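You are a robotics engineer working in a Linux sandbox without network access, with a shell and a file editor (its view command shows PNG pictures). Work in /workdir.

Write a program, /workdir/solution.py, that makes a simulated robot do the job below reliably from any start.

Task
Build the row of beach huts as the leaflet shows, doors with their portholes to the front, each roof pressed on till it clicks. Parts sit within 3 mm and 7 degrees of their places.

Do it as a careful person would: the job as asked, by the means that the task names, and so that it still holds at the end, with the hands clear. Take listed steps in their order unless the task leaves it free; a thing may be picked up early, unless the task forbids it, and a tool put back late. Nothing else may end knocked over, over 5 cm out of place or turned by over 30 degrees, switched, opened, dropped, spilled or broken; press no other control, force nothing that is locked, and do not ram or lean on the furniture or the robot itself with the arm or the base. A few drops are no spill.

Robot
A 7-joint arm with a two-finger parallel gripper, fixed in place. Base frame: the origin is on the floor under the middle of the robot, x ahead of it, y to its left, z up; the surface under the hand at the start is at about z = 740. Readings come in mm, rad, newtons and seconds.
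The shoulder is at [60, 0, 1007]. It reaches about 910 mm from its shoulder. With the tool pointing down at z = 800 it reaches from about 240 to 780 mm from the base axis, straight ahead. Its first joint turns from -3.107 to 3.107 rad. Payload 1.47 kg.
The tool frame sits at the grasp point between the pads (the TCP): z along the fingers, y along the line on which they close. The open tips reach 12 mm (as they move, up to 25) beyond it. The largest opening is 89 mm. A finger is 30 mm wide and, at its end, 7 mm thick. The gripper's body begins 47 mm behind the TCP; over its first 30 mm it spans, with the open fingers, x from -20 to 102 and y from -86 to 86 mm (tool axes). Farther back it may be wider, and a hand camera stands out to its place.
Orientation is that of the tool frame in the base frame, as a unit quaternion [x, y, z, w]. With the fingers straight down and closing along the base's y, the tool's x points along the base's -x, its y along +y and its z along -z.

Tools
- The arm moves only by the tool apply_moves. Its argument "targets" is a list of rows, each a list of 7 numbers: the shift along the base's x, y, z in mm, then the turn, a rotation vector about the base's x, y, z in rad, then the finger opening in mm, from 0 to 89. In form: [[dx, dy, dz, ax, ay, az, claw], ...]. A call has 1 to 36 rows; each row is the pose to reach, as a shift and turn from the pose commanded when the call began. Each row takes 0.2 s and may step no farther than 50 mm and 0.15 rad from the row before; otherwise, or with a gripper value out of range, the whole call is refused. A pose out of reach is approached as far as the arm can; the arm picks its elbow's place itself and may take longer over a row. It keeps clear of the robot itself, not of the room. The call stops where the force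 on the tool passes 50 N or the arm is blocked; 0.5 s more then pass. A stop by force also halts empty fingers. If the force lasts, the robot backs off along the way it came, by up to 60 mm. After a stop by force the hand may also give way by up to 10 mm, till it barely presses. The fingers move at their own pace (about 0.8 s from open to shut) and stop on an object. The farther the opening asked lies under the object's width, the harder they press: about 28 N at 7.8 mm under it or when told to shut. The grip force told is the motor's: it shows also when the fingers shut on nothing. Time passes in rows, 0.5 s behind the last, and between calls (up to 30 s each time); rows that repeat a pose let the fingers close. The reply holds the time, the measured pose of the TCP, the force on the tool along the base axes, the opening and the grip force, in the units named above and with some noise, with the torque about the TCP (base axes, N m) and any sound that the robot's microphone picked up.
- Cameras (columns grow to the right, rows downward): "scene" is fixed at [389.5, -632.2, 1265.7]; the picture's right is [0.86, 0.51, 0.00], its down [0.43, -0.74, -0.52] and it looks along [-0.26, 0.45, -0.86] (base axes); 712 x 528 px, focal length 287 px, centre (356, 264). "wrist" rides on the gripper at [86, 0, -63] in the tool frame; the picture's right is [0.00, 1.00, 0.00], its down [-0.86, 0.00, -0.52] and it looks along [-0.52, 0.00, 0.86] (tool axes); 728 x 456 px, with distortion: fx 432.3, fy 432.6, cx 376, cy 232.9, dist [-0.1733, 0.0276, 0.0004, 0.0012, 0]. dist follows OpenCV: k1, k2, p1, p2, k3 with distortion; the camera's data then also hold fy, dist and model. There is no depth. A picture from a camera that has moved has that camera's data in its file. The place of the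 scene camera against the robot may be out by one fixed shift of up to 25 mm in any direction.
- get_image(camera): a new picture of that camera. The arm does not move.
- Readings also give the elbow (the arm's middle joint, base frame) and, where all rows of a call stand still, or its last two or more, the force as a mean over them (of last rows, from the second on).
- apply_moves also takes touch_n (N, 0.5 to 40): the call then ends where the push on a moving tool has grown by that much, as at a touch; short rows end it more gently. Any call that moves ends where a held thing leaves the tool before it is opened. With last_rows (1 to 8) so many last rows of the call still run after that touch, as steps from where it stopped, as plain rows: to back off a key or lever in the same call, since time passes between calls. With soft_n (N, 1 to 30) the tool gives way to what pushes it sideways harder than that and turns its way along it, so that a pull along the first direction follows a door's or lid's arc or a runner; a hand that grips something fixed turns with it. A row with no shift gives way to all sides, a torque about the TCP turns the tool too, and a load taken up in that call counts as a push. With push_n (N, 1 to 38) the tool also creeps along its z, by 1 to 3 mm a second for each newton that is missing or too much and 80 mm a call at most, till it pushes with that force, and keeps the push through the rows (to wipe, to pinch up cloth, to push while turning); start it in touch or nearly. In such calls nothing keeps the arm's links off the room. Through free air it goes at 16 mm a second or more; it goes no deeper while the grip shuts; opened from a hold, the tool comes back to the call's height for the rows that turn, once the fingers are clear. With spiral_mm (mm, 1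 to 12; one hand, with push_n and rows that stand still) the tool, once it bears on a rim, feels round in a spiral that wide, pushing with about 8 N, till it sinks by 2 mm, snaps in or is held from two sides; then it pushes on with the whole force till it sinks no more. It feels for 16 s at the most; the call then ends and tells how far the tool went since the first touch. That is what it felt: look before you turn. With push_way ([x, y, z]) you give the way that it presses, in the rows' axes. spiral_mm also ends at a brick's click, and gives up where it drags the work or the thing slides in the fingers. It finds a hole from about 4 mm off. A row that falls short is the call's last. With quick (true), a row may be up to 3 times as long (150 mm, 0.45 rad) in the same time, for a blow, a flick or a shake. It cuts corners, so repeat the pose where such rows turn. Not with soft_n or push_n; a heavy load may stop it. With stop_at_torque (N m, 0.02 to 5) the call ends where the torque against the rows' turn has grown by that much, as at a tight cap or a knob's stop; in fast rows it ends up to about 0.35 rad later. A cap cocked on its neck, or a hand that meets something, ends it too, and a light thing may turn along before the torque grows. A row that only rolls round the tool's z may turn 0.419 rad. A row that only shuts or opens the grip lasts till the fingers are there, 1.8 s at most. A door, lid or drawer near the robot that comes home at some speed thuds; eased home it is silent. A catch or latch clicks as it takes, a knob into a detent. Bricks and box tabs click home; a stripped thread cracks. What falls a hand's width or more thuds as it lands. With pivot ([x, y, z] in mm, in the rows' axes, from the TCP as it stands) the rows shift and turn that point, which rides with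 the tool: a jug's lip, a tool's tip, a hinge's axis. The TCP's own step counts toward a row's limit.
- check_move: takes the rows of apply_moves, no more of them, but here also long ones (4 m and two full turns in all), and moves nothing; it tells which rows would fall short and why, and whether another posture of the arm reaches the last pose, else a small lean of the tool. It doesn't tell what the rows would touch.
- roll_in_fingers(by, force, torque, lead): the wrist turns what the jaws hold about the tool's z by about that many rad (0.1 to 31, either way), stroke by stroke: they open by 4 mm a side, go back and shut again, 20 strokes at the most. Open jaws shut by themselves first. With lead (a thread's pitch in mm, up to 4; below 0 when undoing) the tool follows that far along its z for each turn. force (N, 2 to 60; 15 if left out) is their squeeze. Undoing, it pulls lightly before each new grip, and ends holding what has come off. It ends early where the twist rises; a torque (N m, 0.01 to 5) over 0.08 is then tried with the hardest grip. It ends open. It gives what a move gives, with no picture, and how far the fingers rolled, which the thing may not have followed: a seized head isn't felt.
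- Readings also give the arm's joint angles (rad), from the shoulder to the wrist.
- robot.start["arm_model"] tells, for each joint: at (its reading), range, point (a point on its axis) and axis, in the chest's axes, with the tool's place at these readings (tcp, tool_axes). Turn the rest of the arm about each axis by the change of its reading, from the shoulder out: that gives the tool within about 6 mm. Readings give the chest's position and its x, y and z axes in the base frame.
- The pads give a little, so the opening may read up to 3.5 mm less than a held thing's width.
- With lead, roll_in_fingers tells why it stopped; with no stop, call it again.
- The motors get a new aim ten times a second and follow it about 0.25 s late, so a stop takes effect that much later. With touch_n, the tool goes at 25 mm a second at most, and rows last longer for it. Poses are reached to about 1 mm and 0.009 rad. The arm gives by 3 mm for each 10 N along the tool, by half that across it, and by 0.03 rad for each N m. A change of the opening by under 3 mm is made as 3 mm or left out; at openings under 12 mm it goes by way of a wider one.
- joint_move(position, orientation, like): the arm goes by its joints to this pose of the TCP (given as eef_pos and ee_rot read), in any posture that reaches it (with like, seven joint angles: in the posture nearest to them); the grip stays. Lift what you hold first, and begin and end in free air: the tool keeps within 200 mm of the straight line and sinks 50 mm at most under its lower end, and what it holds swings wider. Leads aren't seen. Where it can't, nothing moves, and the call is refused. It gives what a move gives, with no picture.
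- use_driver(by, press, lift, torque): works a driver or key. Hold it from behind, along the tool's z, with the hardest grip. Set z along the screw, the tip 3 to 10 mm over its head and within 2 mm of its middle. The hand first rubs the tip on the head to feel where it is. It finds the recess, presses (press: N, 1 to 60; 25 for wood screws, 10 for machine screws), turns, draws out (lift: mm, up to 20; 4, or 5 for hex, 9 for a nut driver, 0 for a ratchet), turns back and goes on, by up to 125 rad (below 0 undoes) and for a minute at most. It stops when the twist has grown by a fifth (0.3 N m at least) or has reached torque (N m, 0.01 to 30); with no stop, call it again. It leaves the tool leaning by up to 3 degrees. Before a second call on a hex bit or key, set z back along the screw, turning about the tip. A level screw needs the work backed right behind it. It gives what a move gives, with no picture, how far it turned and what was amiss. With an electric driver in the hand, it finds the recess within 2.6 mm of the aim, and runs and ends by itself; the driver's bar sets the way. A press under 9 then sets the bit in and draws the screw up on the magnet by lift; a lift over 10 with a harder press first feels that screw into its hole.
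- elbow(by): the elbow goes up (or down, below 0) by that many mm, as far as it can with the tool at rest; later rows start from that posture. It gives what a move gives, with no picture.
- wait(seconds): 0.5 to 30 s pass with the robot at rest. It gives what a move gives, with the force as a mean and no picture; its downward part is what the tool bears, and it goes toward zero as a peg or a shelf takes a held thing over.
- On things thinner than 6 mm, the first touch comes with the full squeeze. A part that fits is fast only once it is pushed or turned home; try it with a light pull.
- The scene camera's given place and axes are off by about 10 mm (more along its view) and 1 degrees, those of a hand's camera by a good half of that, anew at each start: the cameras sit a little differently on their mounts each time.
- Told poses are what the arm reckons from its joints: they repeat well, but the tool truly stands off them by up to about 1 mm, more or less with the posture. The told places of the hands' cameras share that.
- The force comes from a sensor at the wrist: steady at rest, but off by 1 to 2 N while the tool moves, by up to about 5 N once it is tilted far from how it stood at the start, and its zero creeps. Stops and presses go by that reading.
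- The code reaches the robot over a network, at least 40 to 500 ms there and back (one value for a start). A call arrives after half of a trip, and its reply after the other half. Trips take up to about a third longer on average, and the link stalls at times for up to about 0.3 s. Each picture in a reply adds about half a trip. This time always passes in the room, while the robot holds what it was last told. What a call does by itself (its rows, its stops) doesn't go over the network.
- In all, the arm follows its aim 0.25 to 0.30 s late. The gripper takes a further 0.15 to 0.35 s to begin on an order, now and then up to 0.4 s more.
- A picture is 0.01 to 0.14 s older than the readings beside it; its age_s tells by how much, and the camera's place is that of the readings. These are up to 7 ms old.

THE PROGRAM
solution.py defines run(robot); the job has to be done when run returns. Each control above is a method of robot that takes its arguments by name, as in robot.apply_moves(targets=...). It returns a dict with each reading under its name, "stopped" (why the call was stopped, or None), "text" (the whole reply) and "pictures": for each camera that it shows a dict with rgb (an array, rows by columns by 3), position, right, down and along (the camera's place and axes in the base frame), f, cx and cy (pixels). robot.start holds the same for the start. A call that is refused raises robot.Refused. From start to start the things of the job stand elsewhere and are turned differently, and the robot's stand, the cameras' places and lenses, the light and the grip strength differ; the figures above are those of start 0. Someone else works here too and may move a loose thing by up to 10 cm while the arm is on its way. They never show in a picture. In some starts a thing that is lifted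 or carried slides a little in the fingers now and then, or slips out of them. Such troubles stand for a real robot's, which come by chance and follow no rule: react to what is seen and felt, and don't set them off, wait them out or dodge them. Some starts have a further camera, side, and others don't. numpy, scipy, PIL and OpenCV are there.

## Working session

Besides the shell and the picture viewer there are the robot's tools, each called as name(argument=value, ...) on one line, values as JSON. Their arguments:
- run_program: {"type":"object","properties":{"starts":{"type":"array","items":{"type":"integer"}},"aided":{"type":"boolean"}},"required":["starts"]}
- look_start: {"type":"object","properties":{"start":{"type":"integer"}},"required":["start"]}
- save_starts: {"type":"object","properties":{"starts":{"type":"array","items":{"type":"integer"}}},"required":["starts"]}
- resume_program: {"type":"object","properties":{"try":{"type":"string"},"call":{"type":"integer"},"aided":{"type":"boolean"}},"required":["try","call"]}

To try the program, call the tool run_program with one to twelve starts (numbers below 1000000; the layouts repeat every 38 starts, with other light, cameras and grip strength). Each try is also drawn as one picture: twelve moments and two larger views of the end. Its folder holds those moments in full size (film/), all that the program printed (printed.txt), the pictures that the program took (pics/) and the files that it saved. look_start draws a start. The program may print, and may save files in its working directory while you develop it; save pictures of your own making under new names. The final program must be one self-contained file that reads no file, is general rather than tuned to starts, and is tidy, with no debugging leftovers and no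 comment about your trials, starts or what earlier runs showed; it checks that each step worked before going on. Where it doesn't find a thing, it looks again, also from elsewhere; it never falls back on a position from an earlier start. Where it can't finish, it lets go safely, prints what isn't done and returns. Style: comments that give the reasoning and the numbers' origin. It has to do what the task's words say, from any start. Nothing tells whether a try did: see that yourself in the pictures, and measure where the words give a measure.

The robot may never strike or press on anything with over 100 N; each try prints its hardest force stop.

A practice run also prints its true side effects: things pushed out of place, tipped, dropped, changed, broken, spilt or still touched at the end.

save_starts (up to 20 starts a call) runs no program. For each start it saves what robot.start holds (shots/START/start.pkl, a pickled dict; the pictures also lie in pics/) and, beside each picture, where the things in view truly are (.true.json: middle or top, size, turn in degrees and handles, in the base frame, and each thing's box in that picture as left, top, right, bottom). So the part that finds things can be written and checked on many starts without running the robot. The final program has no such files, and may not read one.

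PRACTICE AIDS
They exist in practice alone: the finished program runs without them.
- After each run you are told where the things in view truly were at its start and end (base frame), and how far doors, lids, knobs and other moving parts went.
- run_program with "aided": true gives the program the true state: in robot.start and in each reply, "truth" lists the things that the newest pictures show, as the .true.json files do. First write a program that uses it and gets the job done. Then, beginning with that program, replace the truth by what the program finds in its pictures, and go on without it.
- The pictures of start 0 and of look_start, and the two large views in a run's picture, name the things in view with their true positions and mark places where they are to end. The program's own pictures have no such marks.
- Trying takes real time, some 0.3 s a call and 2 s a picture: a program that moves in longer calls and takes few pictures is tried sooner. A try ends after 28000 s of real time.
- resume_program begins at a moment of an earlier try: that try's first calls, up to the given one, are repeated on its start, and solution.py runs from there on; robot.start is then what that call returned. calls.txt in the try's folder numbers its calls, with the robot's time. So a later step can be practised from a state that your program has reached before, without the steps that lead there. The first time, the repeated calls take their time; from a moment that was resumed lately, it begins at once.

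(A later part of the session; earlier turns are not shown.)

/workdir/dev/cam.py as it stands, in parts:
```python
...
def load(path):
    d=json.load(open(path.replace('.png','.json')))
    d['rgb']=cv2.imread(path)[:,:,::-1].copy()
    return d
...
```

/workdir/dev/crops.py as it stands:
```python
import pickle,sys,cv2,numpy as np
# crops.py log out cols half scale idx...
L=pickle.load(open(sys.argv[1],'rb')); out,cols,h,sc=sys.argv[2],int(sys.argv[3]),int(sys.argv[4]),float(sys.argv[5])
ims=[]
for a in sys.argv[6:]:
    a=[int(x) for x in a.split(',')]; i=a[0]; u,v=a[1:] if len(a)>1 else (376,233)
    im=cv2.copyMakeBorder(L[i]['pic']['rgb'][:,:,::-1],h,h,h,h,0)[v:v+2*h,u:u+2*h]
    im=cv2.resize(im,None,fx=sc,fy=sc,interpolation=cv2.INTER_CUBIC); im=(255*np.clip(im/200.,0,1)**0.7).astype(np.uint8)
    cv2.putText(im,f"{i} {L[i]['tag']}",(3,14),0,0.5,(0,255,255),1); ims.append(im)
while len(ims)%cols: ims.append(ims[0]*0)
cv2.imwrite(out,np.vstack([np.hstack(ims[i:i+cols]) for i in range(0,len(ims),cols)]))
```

View /workdir/v/a.png

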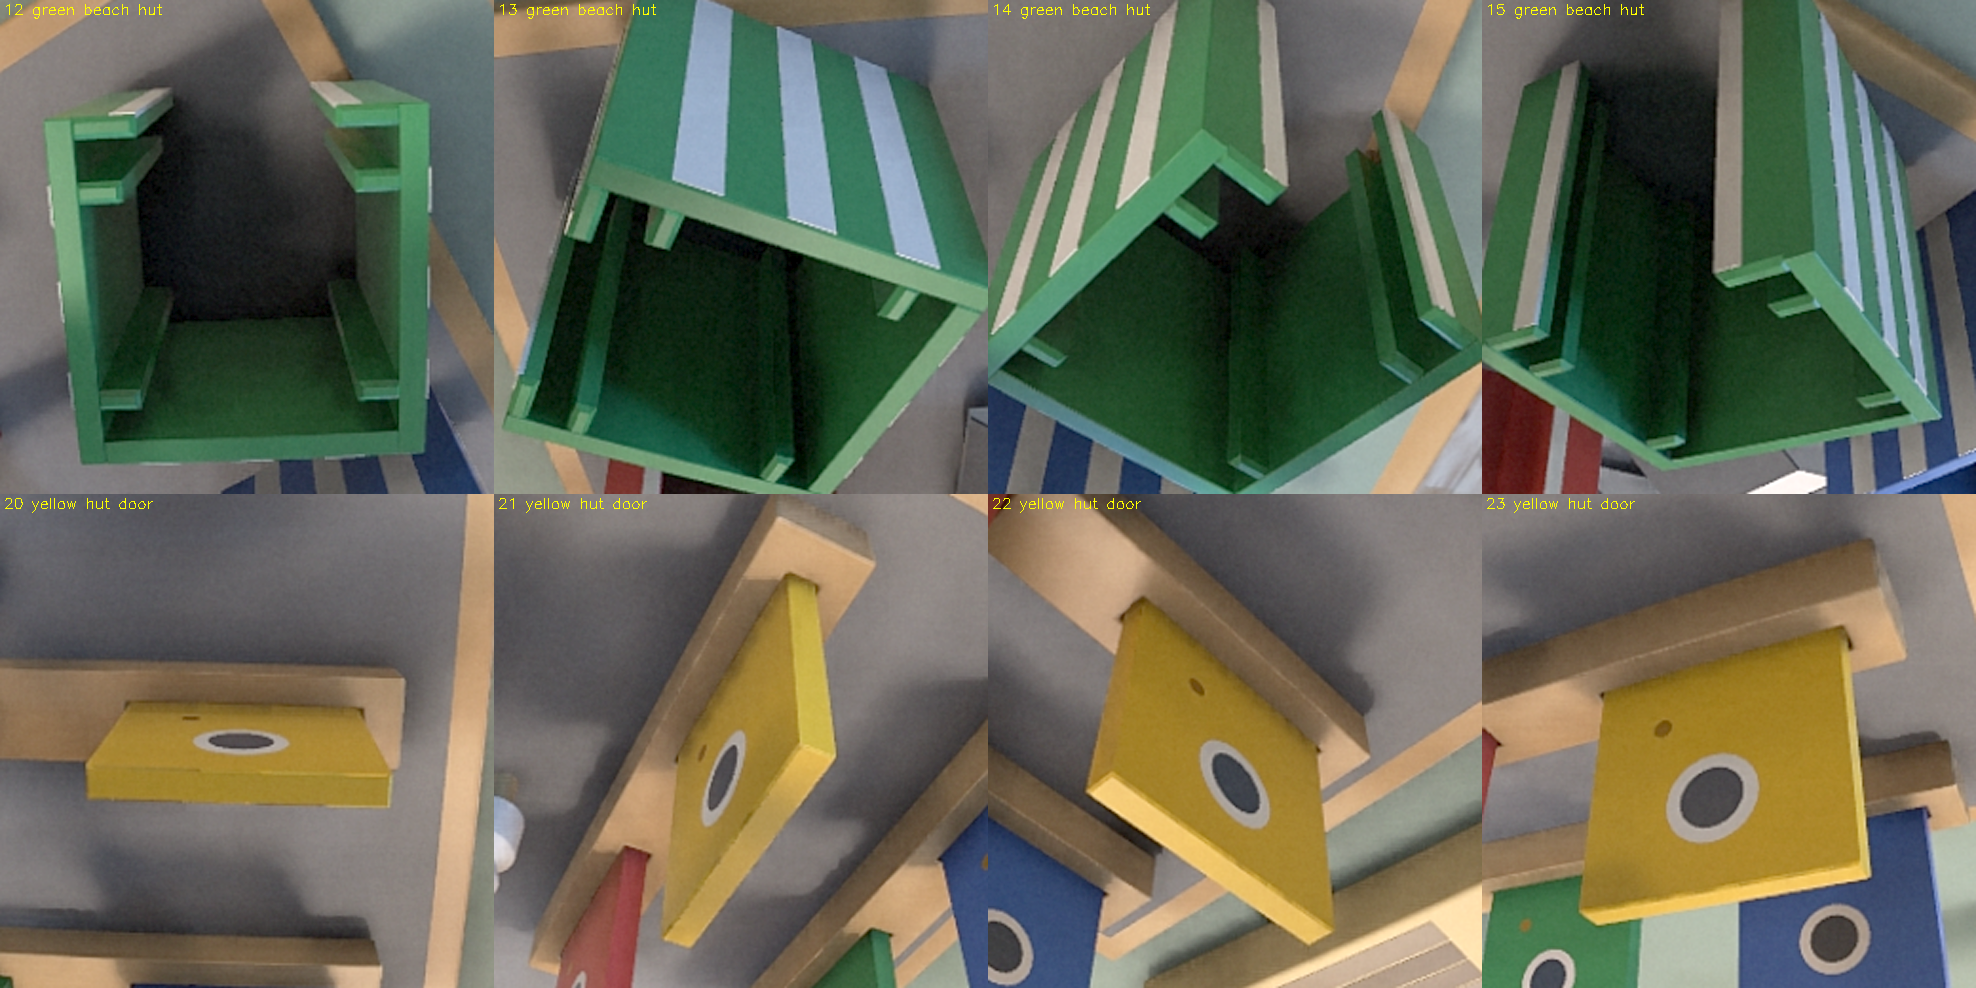

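```bash
cd /workdir; python3 dev/crops.py runs/008_start32/log.pkl v/a.png 5 100 2.0 24 25 26 27 28 29 30 31 32 33 34 35 36 38 42; python3 dev/crops.py runs/008_start10/log.pkl v/b.png 5 100 2.0 22 23 24 25 26 27 28 29 30 32
```

```text
(no output)
```

View /workdir/v/a.png

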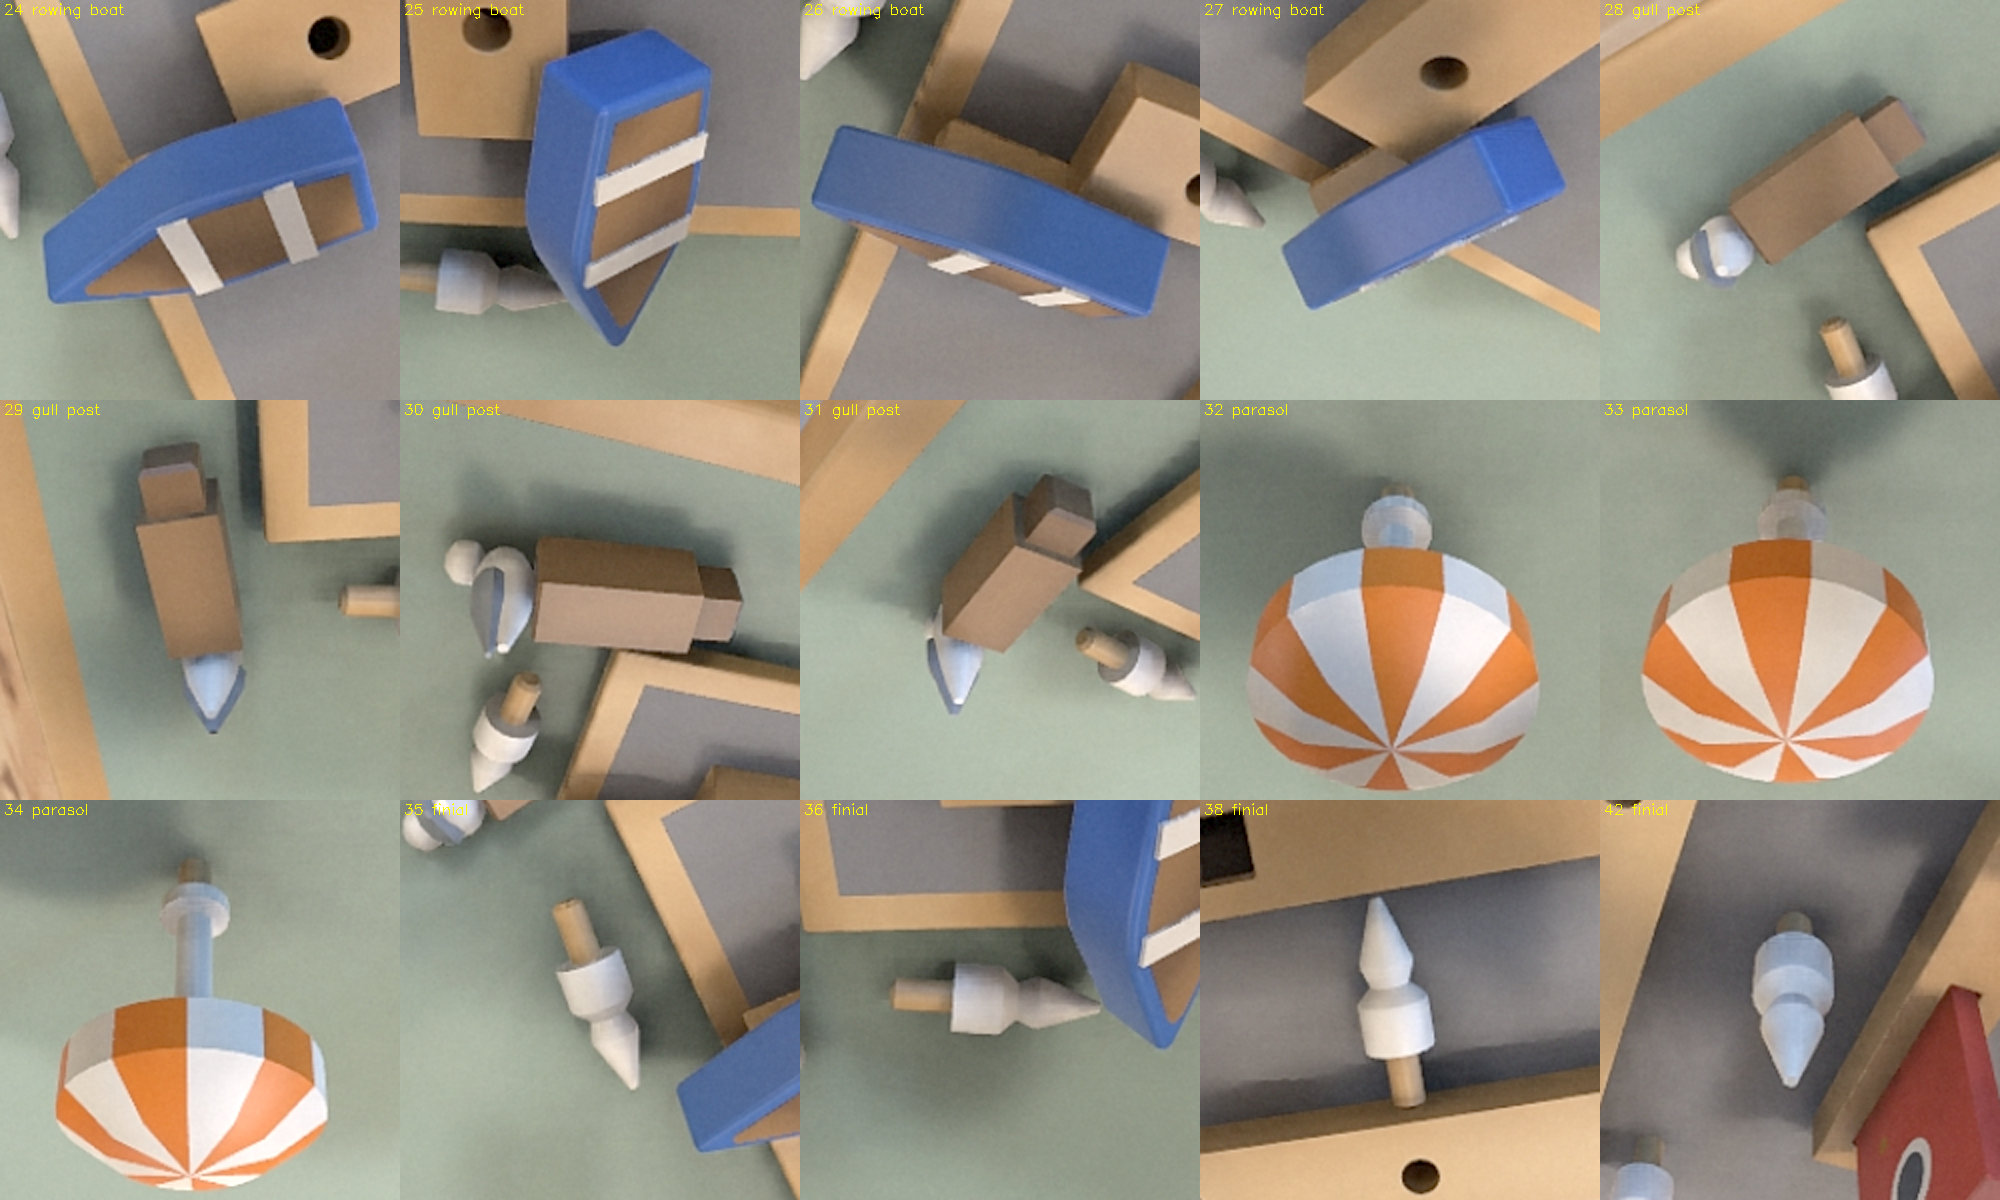

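View /workdir/v/b.png

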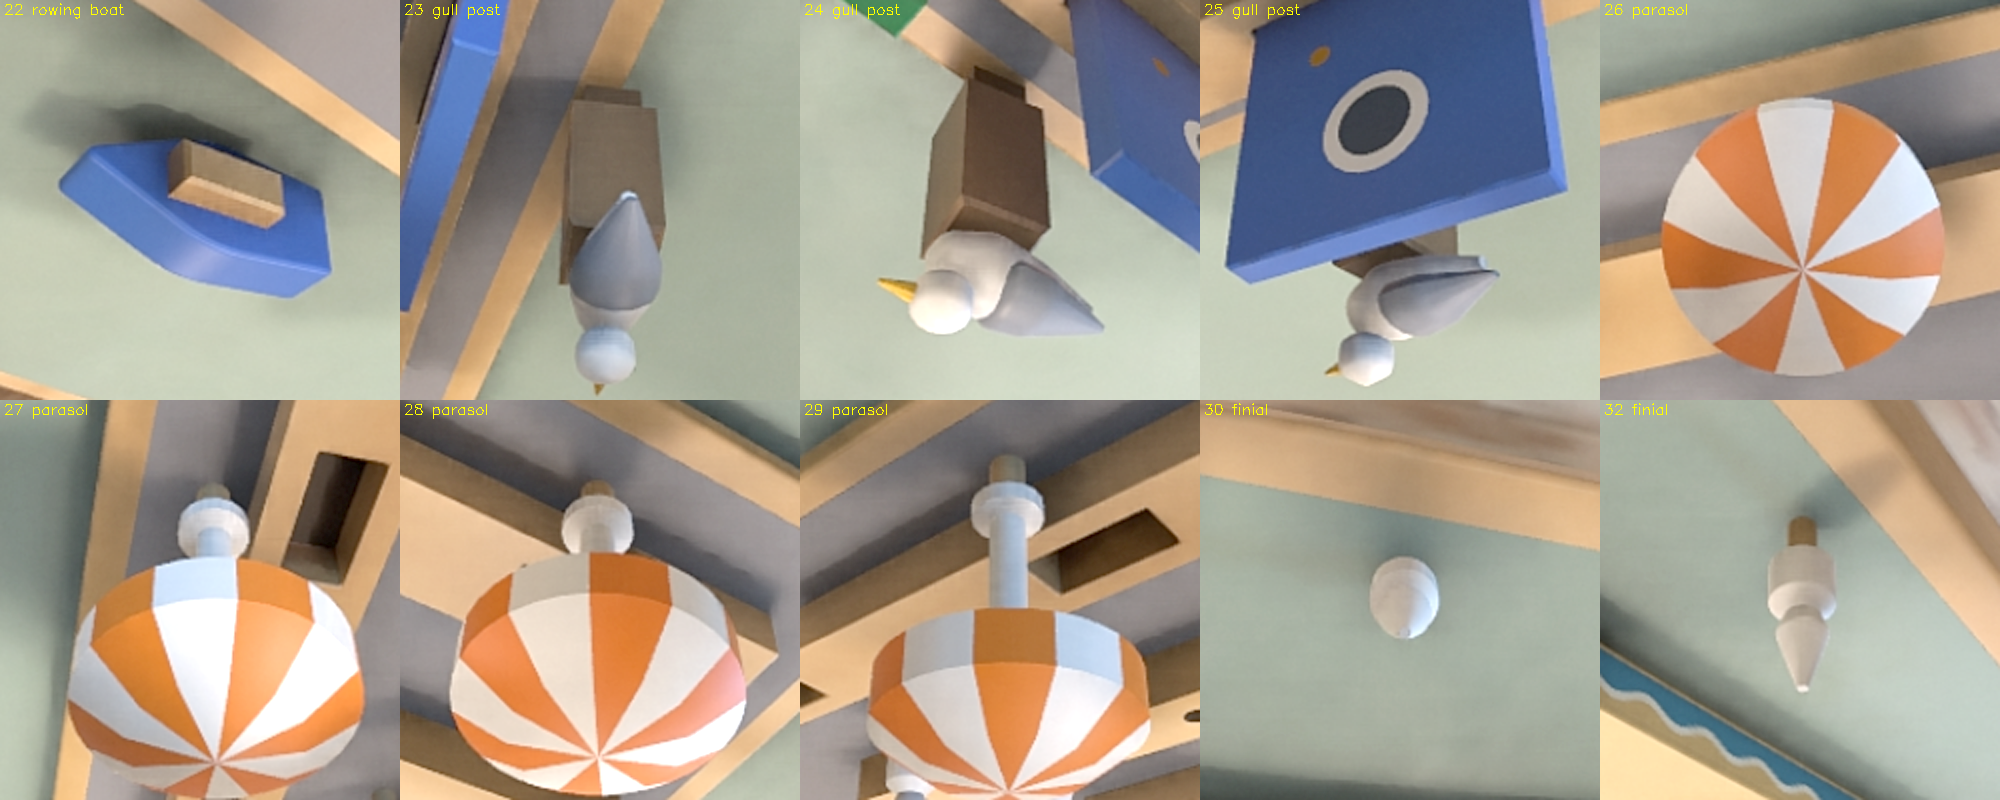

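```bash
cd /workdir; mkdir -p src; cat > src/a_geom.py <<'E'
import itertools
import math

import cv2
import numpy as np
from scipy.spatial import ConvexHull
from scipy.spatial.transform import Rotation

# ----------------------------------------------------------------------------------------
# Poses (4 x 4 matrices, mm and rad) and solid models
# ----------------------------------------------------------------------------------------

EX, EY, EZ = np.eye(3)
DEG = math.pi / 180


def pose(at=(0, 0, 0), turn=(0, 0, 0)):
    """A pose from a position and either a rotation vector or a rotation matrix."""
    T = np.eye(4)
    turn = np.asarray(turn, float)
    T[:3, :3] = turn if turn.ndim == 2 else cv2.Rodrigues(turn)[0]
    T[:3, 3] = at
    return T


def apply(T, points):
    return np.asarray(points, float) @ T[:3, :3].T + T[:3, 3]


def inverse(T):
    return pose(-T[:3, :3].T @ T[:3, 3], T[:3, :3].T)


def shifted(T, by):
    return pose(by) @ T


def turned(T, turn, about):
    """T turned by a rotation vector (outer axes) about a point."""
    return pose(about, turn) @ pose(-np.asarray(about, float)) @ T


def turn_between(A, B):
    """The rotation vector (outer axes) that takes A's axes to B's."""
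    return Rotation.from_matrix(B[:3, :3] @ A[:3, :3].T).as_rotvec()


def swing(a, b):
    """The shortest turn from unit vector a to unit vector b."""
    axis = np.cross(a, b)
    return unit(axis) * math.atan2(norm(axis), a @ b)


def norm(v):
    return np.linalg.norm(v, axis=-1)


def unit(v):
    return v / (norm(v)[..., None] + 1e-12)


def heading(v):
    return math.atan2(v[1], v[0])


def level(angle):
    return np.array([math.cos(angle), math.sin(angle), 0.0])


def box(xs, ys, zs):
    return np.array(list(itertools.product(xs, ys, zs)), float)


def both(half, middle=0.0):
    return middle - half, middle + half


def lathe(profile, sides=24, at=(0, 0, 0)):
    """Corners of a round solid about z, from (radius, height) pairs."""
    return np.array([r * level(a) + z * EZ + at for r, z in profile
                     for a in np.arange(sides) * 2 * math.pi / sides])


class Shape:
    """A union of convex solids, each given as (paint, corners).

    A solid under 0.5 mm thick stands for paint or for a hole's mouth: it is seen, not felt.
    """

    def __init__(self, solids, step=2.0):
        planes, self.first, self.paint, self.corners, edges, skin = [], [], [], [], [], []
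        for paint, corners in solids:
            hull = ConvexHull(corners)
            _, keep, face = np.unique(hull.equations.round(4) + 0.0, axis=0,
                                      return_index=True, return_inverse=True)
            self.first.append(len(planes))
            planes += list(hull.equations[keep])
            self.paint += [PAINTS.index(paint)] * len(keep)
            self.corners.append(hull.points[hull.vertices])
            edges += self._edge_samples(hull, face.ravel(), step)
            skin.append(self._skin_samples(hull, 1.5 * step))
        self.planes = np.array(planes, np.float32)
        self.paint = np.array(self.paint)
        self.edges = np.array(edges)
        self.all = np.vstack(self.corners)
        self.middle = (self.all.min(0) + self.all.max(0)) / 2
        self.radius = norm(self.all - self.middle).max()
        skin = np.vstack(skin)
        skin = skin[self.distance(skin) > -0.4]
        self.skin = skin[np.unique((skin / step).round(), axis=0, return_index=True)[1]]

    @staticmethod
    def _edge_samples(hull, face, step):
        """Rows of (point, direction, normal of one face, normal of the other)."""
        rows = []
        for i, (corners, neighbours) in enumerate(zip(hull.simplices, hull.neighbors)):
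            for k, j in enumerate(neighbours):
                if j > i and face[i] != face[j]:
                    a, b = hull.points[np.delete(corners, k)]
                    count = round(norm(b - a) / step + 0.25)
                    rows += [(a + (b - a) * (m + 0.5) / count, unit(b - a),
                              hull.equations[i, :3], hull.equations[j, :3]) for m in range(count)]
        return rows

    @staticmethod
    def _skin_samples(hull, step):
        points = []
        for a, b, c in hull.points[hull.simplices]:
            n = math.ceil(max(norm(b - a), norm(c - a), norm(c - b)) / step)
            u, v = np.mgrid[:n + 1, :n + 1].reshape(2, -1, 1) / n
            points.append((a + u * (b - a) + v * (c - a))[(u + v)[:, 0] <= 1 + 1e-9])
        return np.vstack(points)

    def distance(self, points):
        """Signed distance; past a corner it errs on the small, safe side."""
        side = self.planes[:, :3] @ points.astype(np.float32).T + self.planes[:, 3:]
        return np.min([s.max(0) for s in np.split(side, self.first[1:])], axis=0)

    def cast(self, origin, rays):
        """Depth along each unit ray (inf for a miss) and the index of the face that it hits."""
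        depth, face = np.full(len(rays), np.inf, np.float32), np.full(len(rays), -1)
        rays = np.ascontiguousarray(rays.T, np.float32)
        height = (self.planes[:, :3] @ origin + self.planes[:, 3]).astype(np.float32)[:, None]
        slope = self.planes[:, :3] @ rays
        with np.errstate(divide="ignore", invalid="ignore"):
            meet = -height / slope
        enter, leave = np.where(slope < 0, meet, 0), np.where(slope >= 0, meet, np.inf)
        for a, b in zip(self.first, self.first[1:] + [len(self.planes)]):
            near = enter[a:b].max(0)
            hit = np.flatnonzero((near < leave[a:b].min(0)) & (near < depth) & (near > 0))
            depth[hit], face[hit] = near[hit], a + enter[a:b, hit].argmax(0)
        return depth, face

E
cat > dev/rect.py <<'E'
import sys,pickle,cv2,numpy as np,math
def proj(w,P,T=None):
    if T is None: C=np.array([w['right'],w['down'],w['along']]); o=np.array(w['position'])
    else: C=T[:3,:3].T; o=T[:3,3]
    c=(P-o)@C.T; x,y=c[...,0]/c[...,2],c[...,1]/c[...,2]; k1,k2,p1,p2,k3=w.get('dist',[0]*5); r=x*x+y*y; f=1+k1*r+k2*r*r
    return np.stack([(x*f+2*p1*x*y+p2*(r+2*x*x))*w['f']+w['cx'],(y*f+p1*(r+2*y*y)+2*p2*x*y)*w.get('fy',w['f'])+w['cy']],-1)
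def rect(w,B,xr,yr,z,sc,T=None,grid=10):
    X,Y=np.meshgrid(np.arange(xr[0]*sc,xr[1]*sc)/sc,np.arange(yr[1]*sc,yr[0]*sc,-1)/sc)
    P=np.stack([X,Y,X*0+z],-1)@B[:3,:3].T+B[:3,3]; uv=proj(w,P,T).astype(np.float32)
    im=cv2.remap(w['rgb'][:,:,::-1].copy(),uv[...,0],uv[...,1],cv2.INTER_CUBIC); im=(255*np.clip(im/210.,0,1)**0.7).astype(np.uint8)
    o=im.copy()
    for x in range(math.ceil(xr[0]/grid)*grid,int(xr[1]),grid):
        u=int(round((x-xr[0])*sc)); o[:,u]=(255,0,0); cv2.putText(im,str(x),(u+1,10),0,.35,(255,255,255)); cv2.putText(o,str(x),(u+1,10),0,.35,(255,255,255))
    for y in range(math.floor(yr[1]/grid)*grid,int(yr[0]),-grid):
        v=int(round((yr[1]-y)*sc)); o[v]=(255,0,0); cv2.putText(im,str(y),(1,v-1),0,.35,(255,255,255));cv2.putText(o,str(y),(1,v-1),0,.35,(255,255,255))
    return cv2.addWeighted(im,.7,o,.3,0)
E
python3 - <<'E'
import sys; sys.path[:0]=['dev','src']
from rect import *
from a_geom import *
L=pickle.load(open('runs/008_start32/log.pkl','rb'))
B=pose([475,-348,740],[0,0,-141*DEG])
a=rect(L[9]['pic'],B,(-160,20),(-85,85),16,5); b=rect(L[10]['pic'],B,(-20,160),(-85,85),16,5)
cv2.imwrite('v/a.png',np.hstack([a,b]))
E
```

```text
(no output)
```

View /workdir/v/a.png

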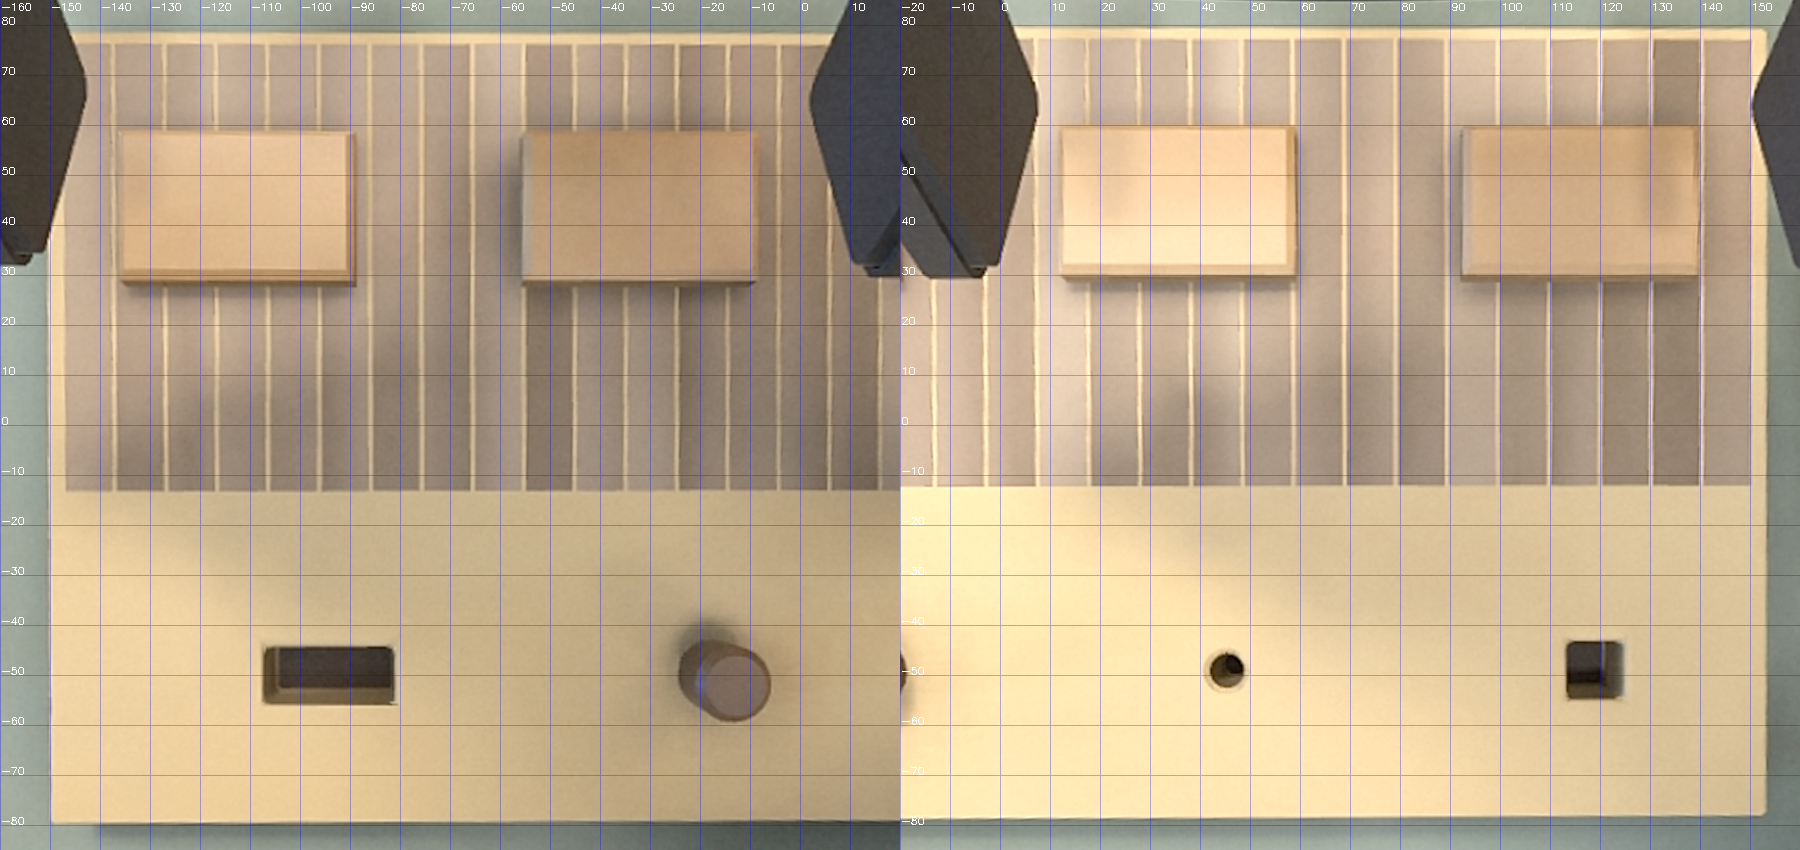

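```bash
cd /workdir; python3 - <<'E'
import pickle,numpy as np,cv2
np.set_printoptions(precision=2,suppress=True,linewidth=200)
def feat(rgb):
    L=np.log(cv2.GaussianBlur(rgb.astype(np.float32),(0,0),1.5)+4)
    return np.stack([L[...,0]-L[...,2],L[...,1]-(L[...,0]+L[...,2])/2,L.mean(2)],-1)
def tab(rgb):
    f=feat(rgb).reshape(-1,3); k=(abs(f[:,0])<.25)&(f[:,1]>.06)&(f[:,1]<.22)&(f[:,2]>3.7)
    return np.r_[k.mean(),np.median(f[k],0),f[k].std(0),f[:,2].mean(), rgb.mean()]
for s in (32,10):
    L=pickle.load(open(f'runs/008_start{s}/log.pkl','rb'))
    for e in L[::5]: print(s,e['tag'][:6],tab(e['pic']['rgb']))
for s in range(0,38,3):
    print(s,tab(cv2.imread(f'shots/{s}/pics/000_wrist.png')[:,:,::-1]))
E
```

```text
32 base [  0.43   0.03   0.1    4.85   0.04   0.01   0.22   4.7  114.66]
32 base [  0.42   0.03   0.09   4.66   0.03   0.01   0.22   4.61 103.84]
32 base [  0.18   0.01   0.09   4.76   0.06   0.01   0.28   4.69 116.81]
32 green  [ 0.33  0.05  0.09  4.55  0.1   0.01  0.21  4.18 76.16]
32 yellow [ 0.16  0.06  0.09  4.64  0.05  0.01  0.19  4.35 83.33]
32 rowing [ 0.29  0.06  0.11  4.6   0.04  0.01  0.15  4.44 88.12]
32 gull p [ 0.35  0.07  0.1   4.62  0.04  0.01  0.17  4.47 90.18]
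32 finial [ 0.39  0.05  0.11  4.65  0.04  0.01  0.17  4.52 93.38]
32 finial [ 0.21 -0.01  0.09  4.78  0.05  0.01  0.25  4.38 85.29]
32 roof [ 0.12  0.01  0.09  4.88  0.05  0.01  0.17  4.19 74.98]
32 tray [ 0.3   0.07  0.1   4.63  0.05  0.01  0.17  4.39 85.19]
10 base [  0.47   0.07   0.09   4.87   0.04   0.01   0.2    4.73 118.21]
10 base [  0.41   0.07   0.09   4.79   0.03   0.01   0.13   4.58 100.99]
10 green  [ 0.21  0.05  0.09  4.65  0.1   0.01  0.25  4.35 90.49]
10 red be [ 0.17  0.05  0.09  4.96  0.04  0.01  0.26  4.23 82.77]
10 yellow [ 0.29  0.08  0.09  4.9   0.03  0.01  0.18  4.42 91.12]
10 gull p [  0.38   0.09   0.09   4.98   0.02   0.01   0.1    4.52 100.69]
10 finial [  0.33   0.05   0.1    4.79   0.04   0.01   0.23   4.62 105.99]
10 finial [ 0.21  0.1   0.1   4.72  0.03  0.01  0.13  4.47 92.07]
10 roof [ 0.09 -0.    0.07  5.    0.04  0.02  0.14  4.38 88.22]
10 leafle [  0.33   0.07   0.09   5.03   0.04   0.01   0.13   4.84 133.11]
0 [  0.44   0.04   0.1    4.89   0.05   0.01   0.16   4.74 118.47]
3 [  0.3    0.03   0.11   4.95   0.06   0.01   0.2    4.71 117.89]
6 [  0.41   0.08   0.11   5.02   0.06   0.01   0.15   4.8  126.98]
9 [ 0.43  0.05  0.11  4.55  0.04  0.01  0.14  4.3  76.6 ]
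12 [ 0.36  0.16  0.14  4.47  0.04  0.01  0.12  4.26 74.37]
15 [  0.37   0.05   0.1    4.84   0.05   0.01   0.14   4.64 109.38]
18 [  0.43   0.04   0.11   4.79   0.04   0.01   0.13   4.57 100.79]
21 [  0.29   0.05   0.08   4.83   0.04   0.01   0.18   4.65 110.01]
24 [ 0.31  0.03  0.09  4.63  0.04  0.01  0.16  4.32 79.85]
27 [  0.46   0.01   0.13   4.97   0.05   0.01   0.16   4.81 127.59]
30 [ 0.35  0.07  0.12  4.85  0.04  0.01  0.15  4.51 98.46]
33 [  0.38   0.04   0.11   4.81   0.05   0.01   0.15   4.57 102.39]
36 [ 0.4   0.08  0.1   4.61  0.05  0.01  0.13  4.35 81.05]
```

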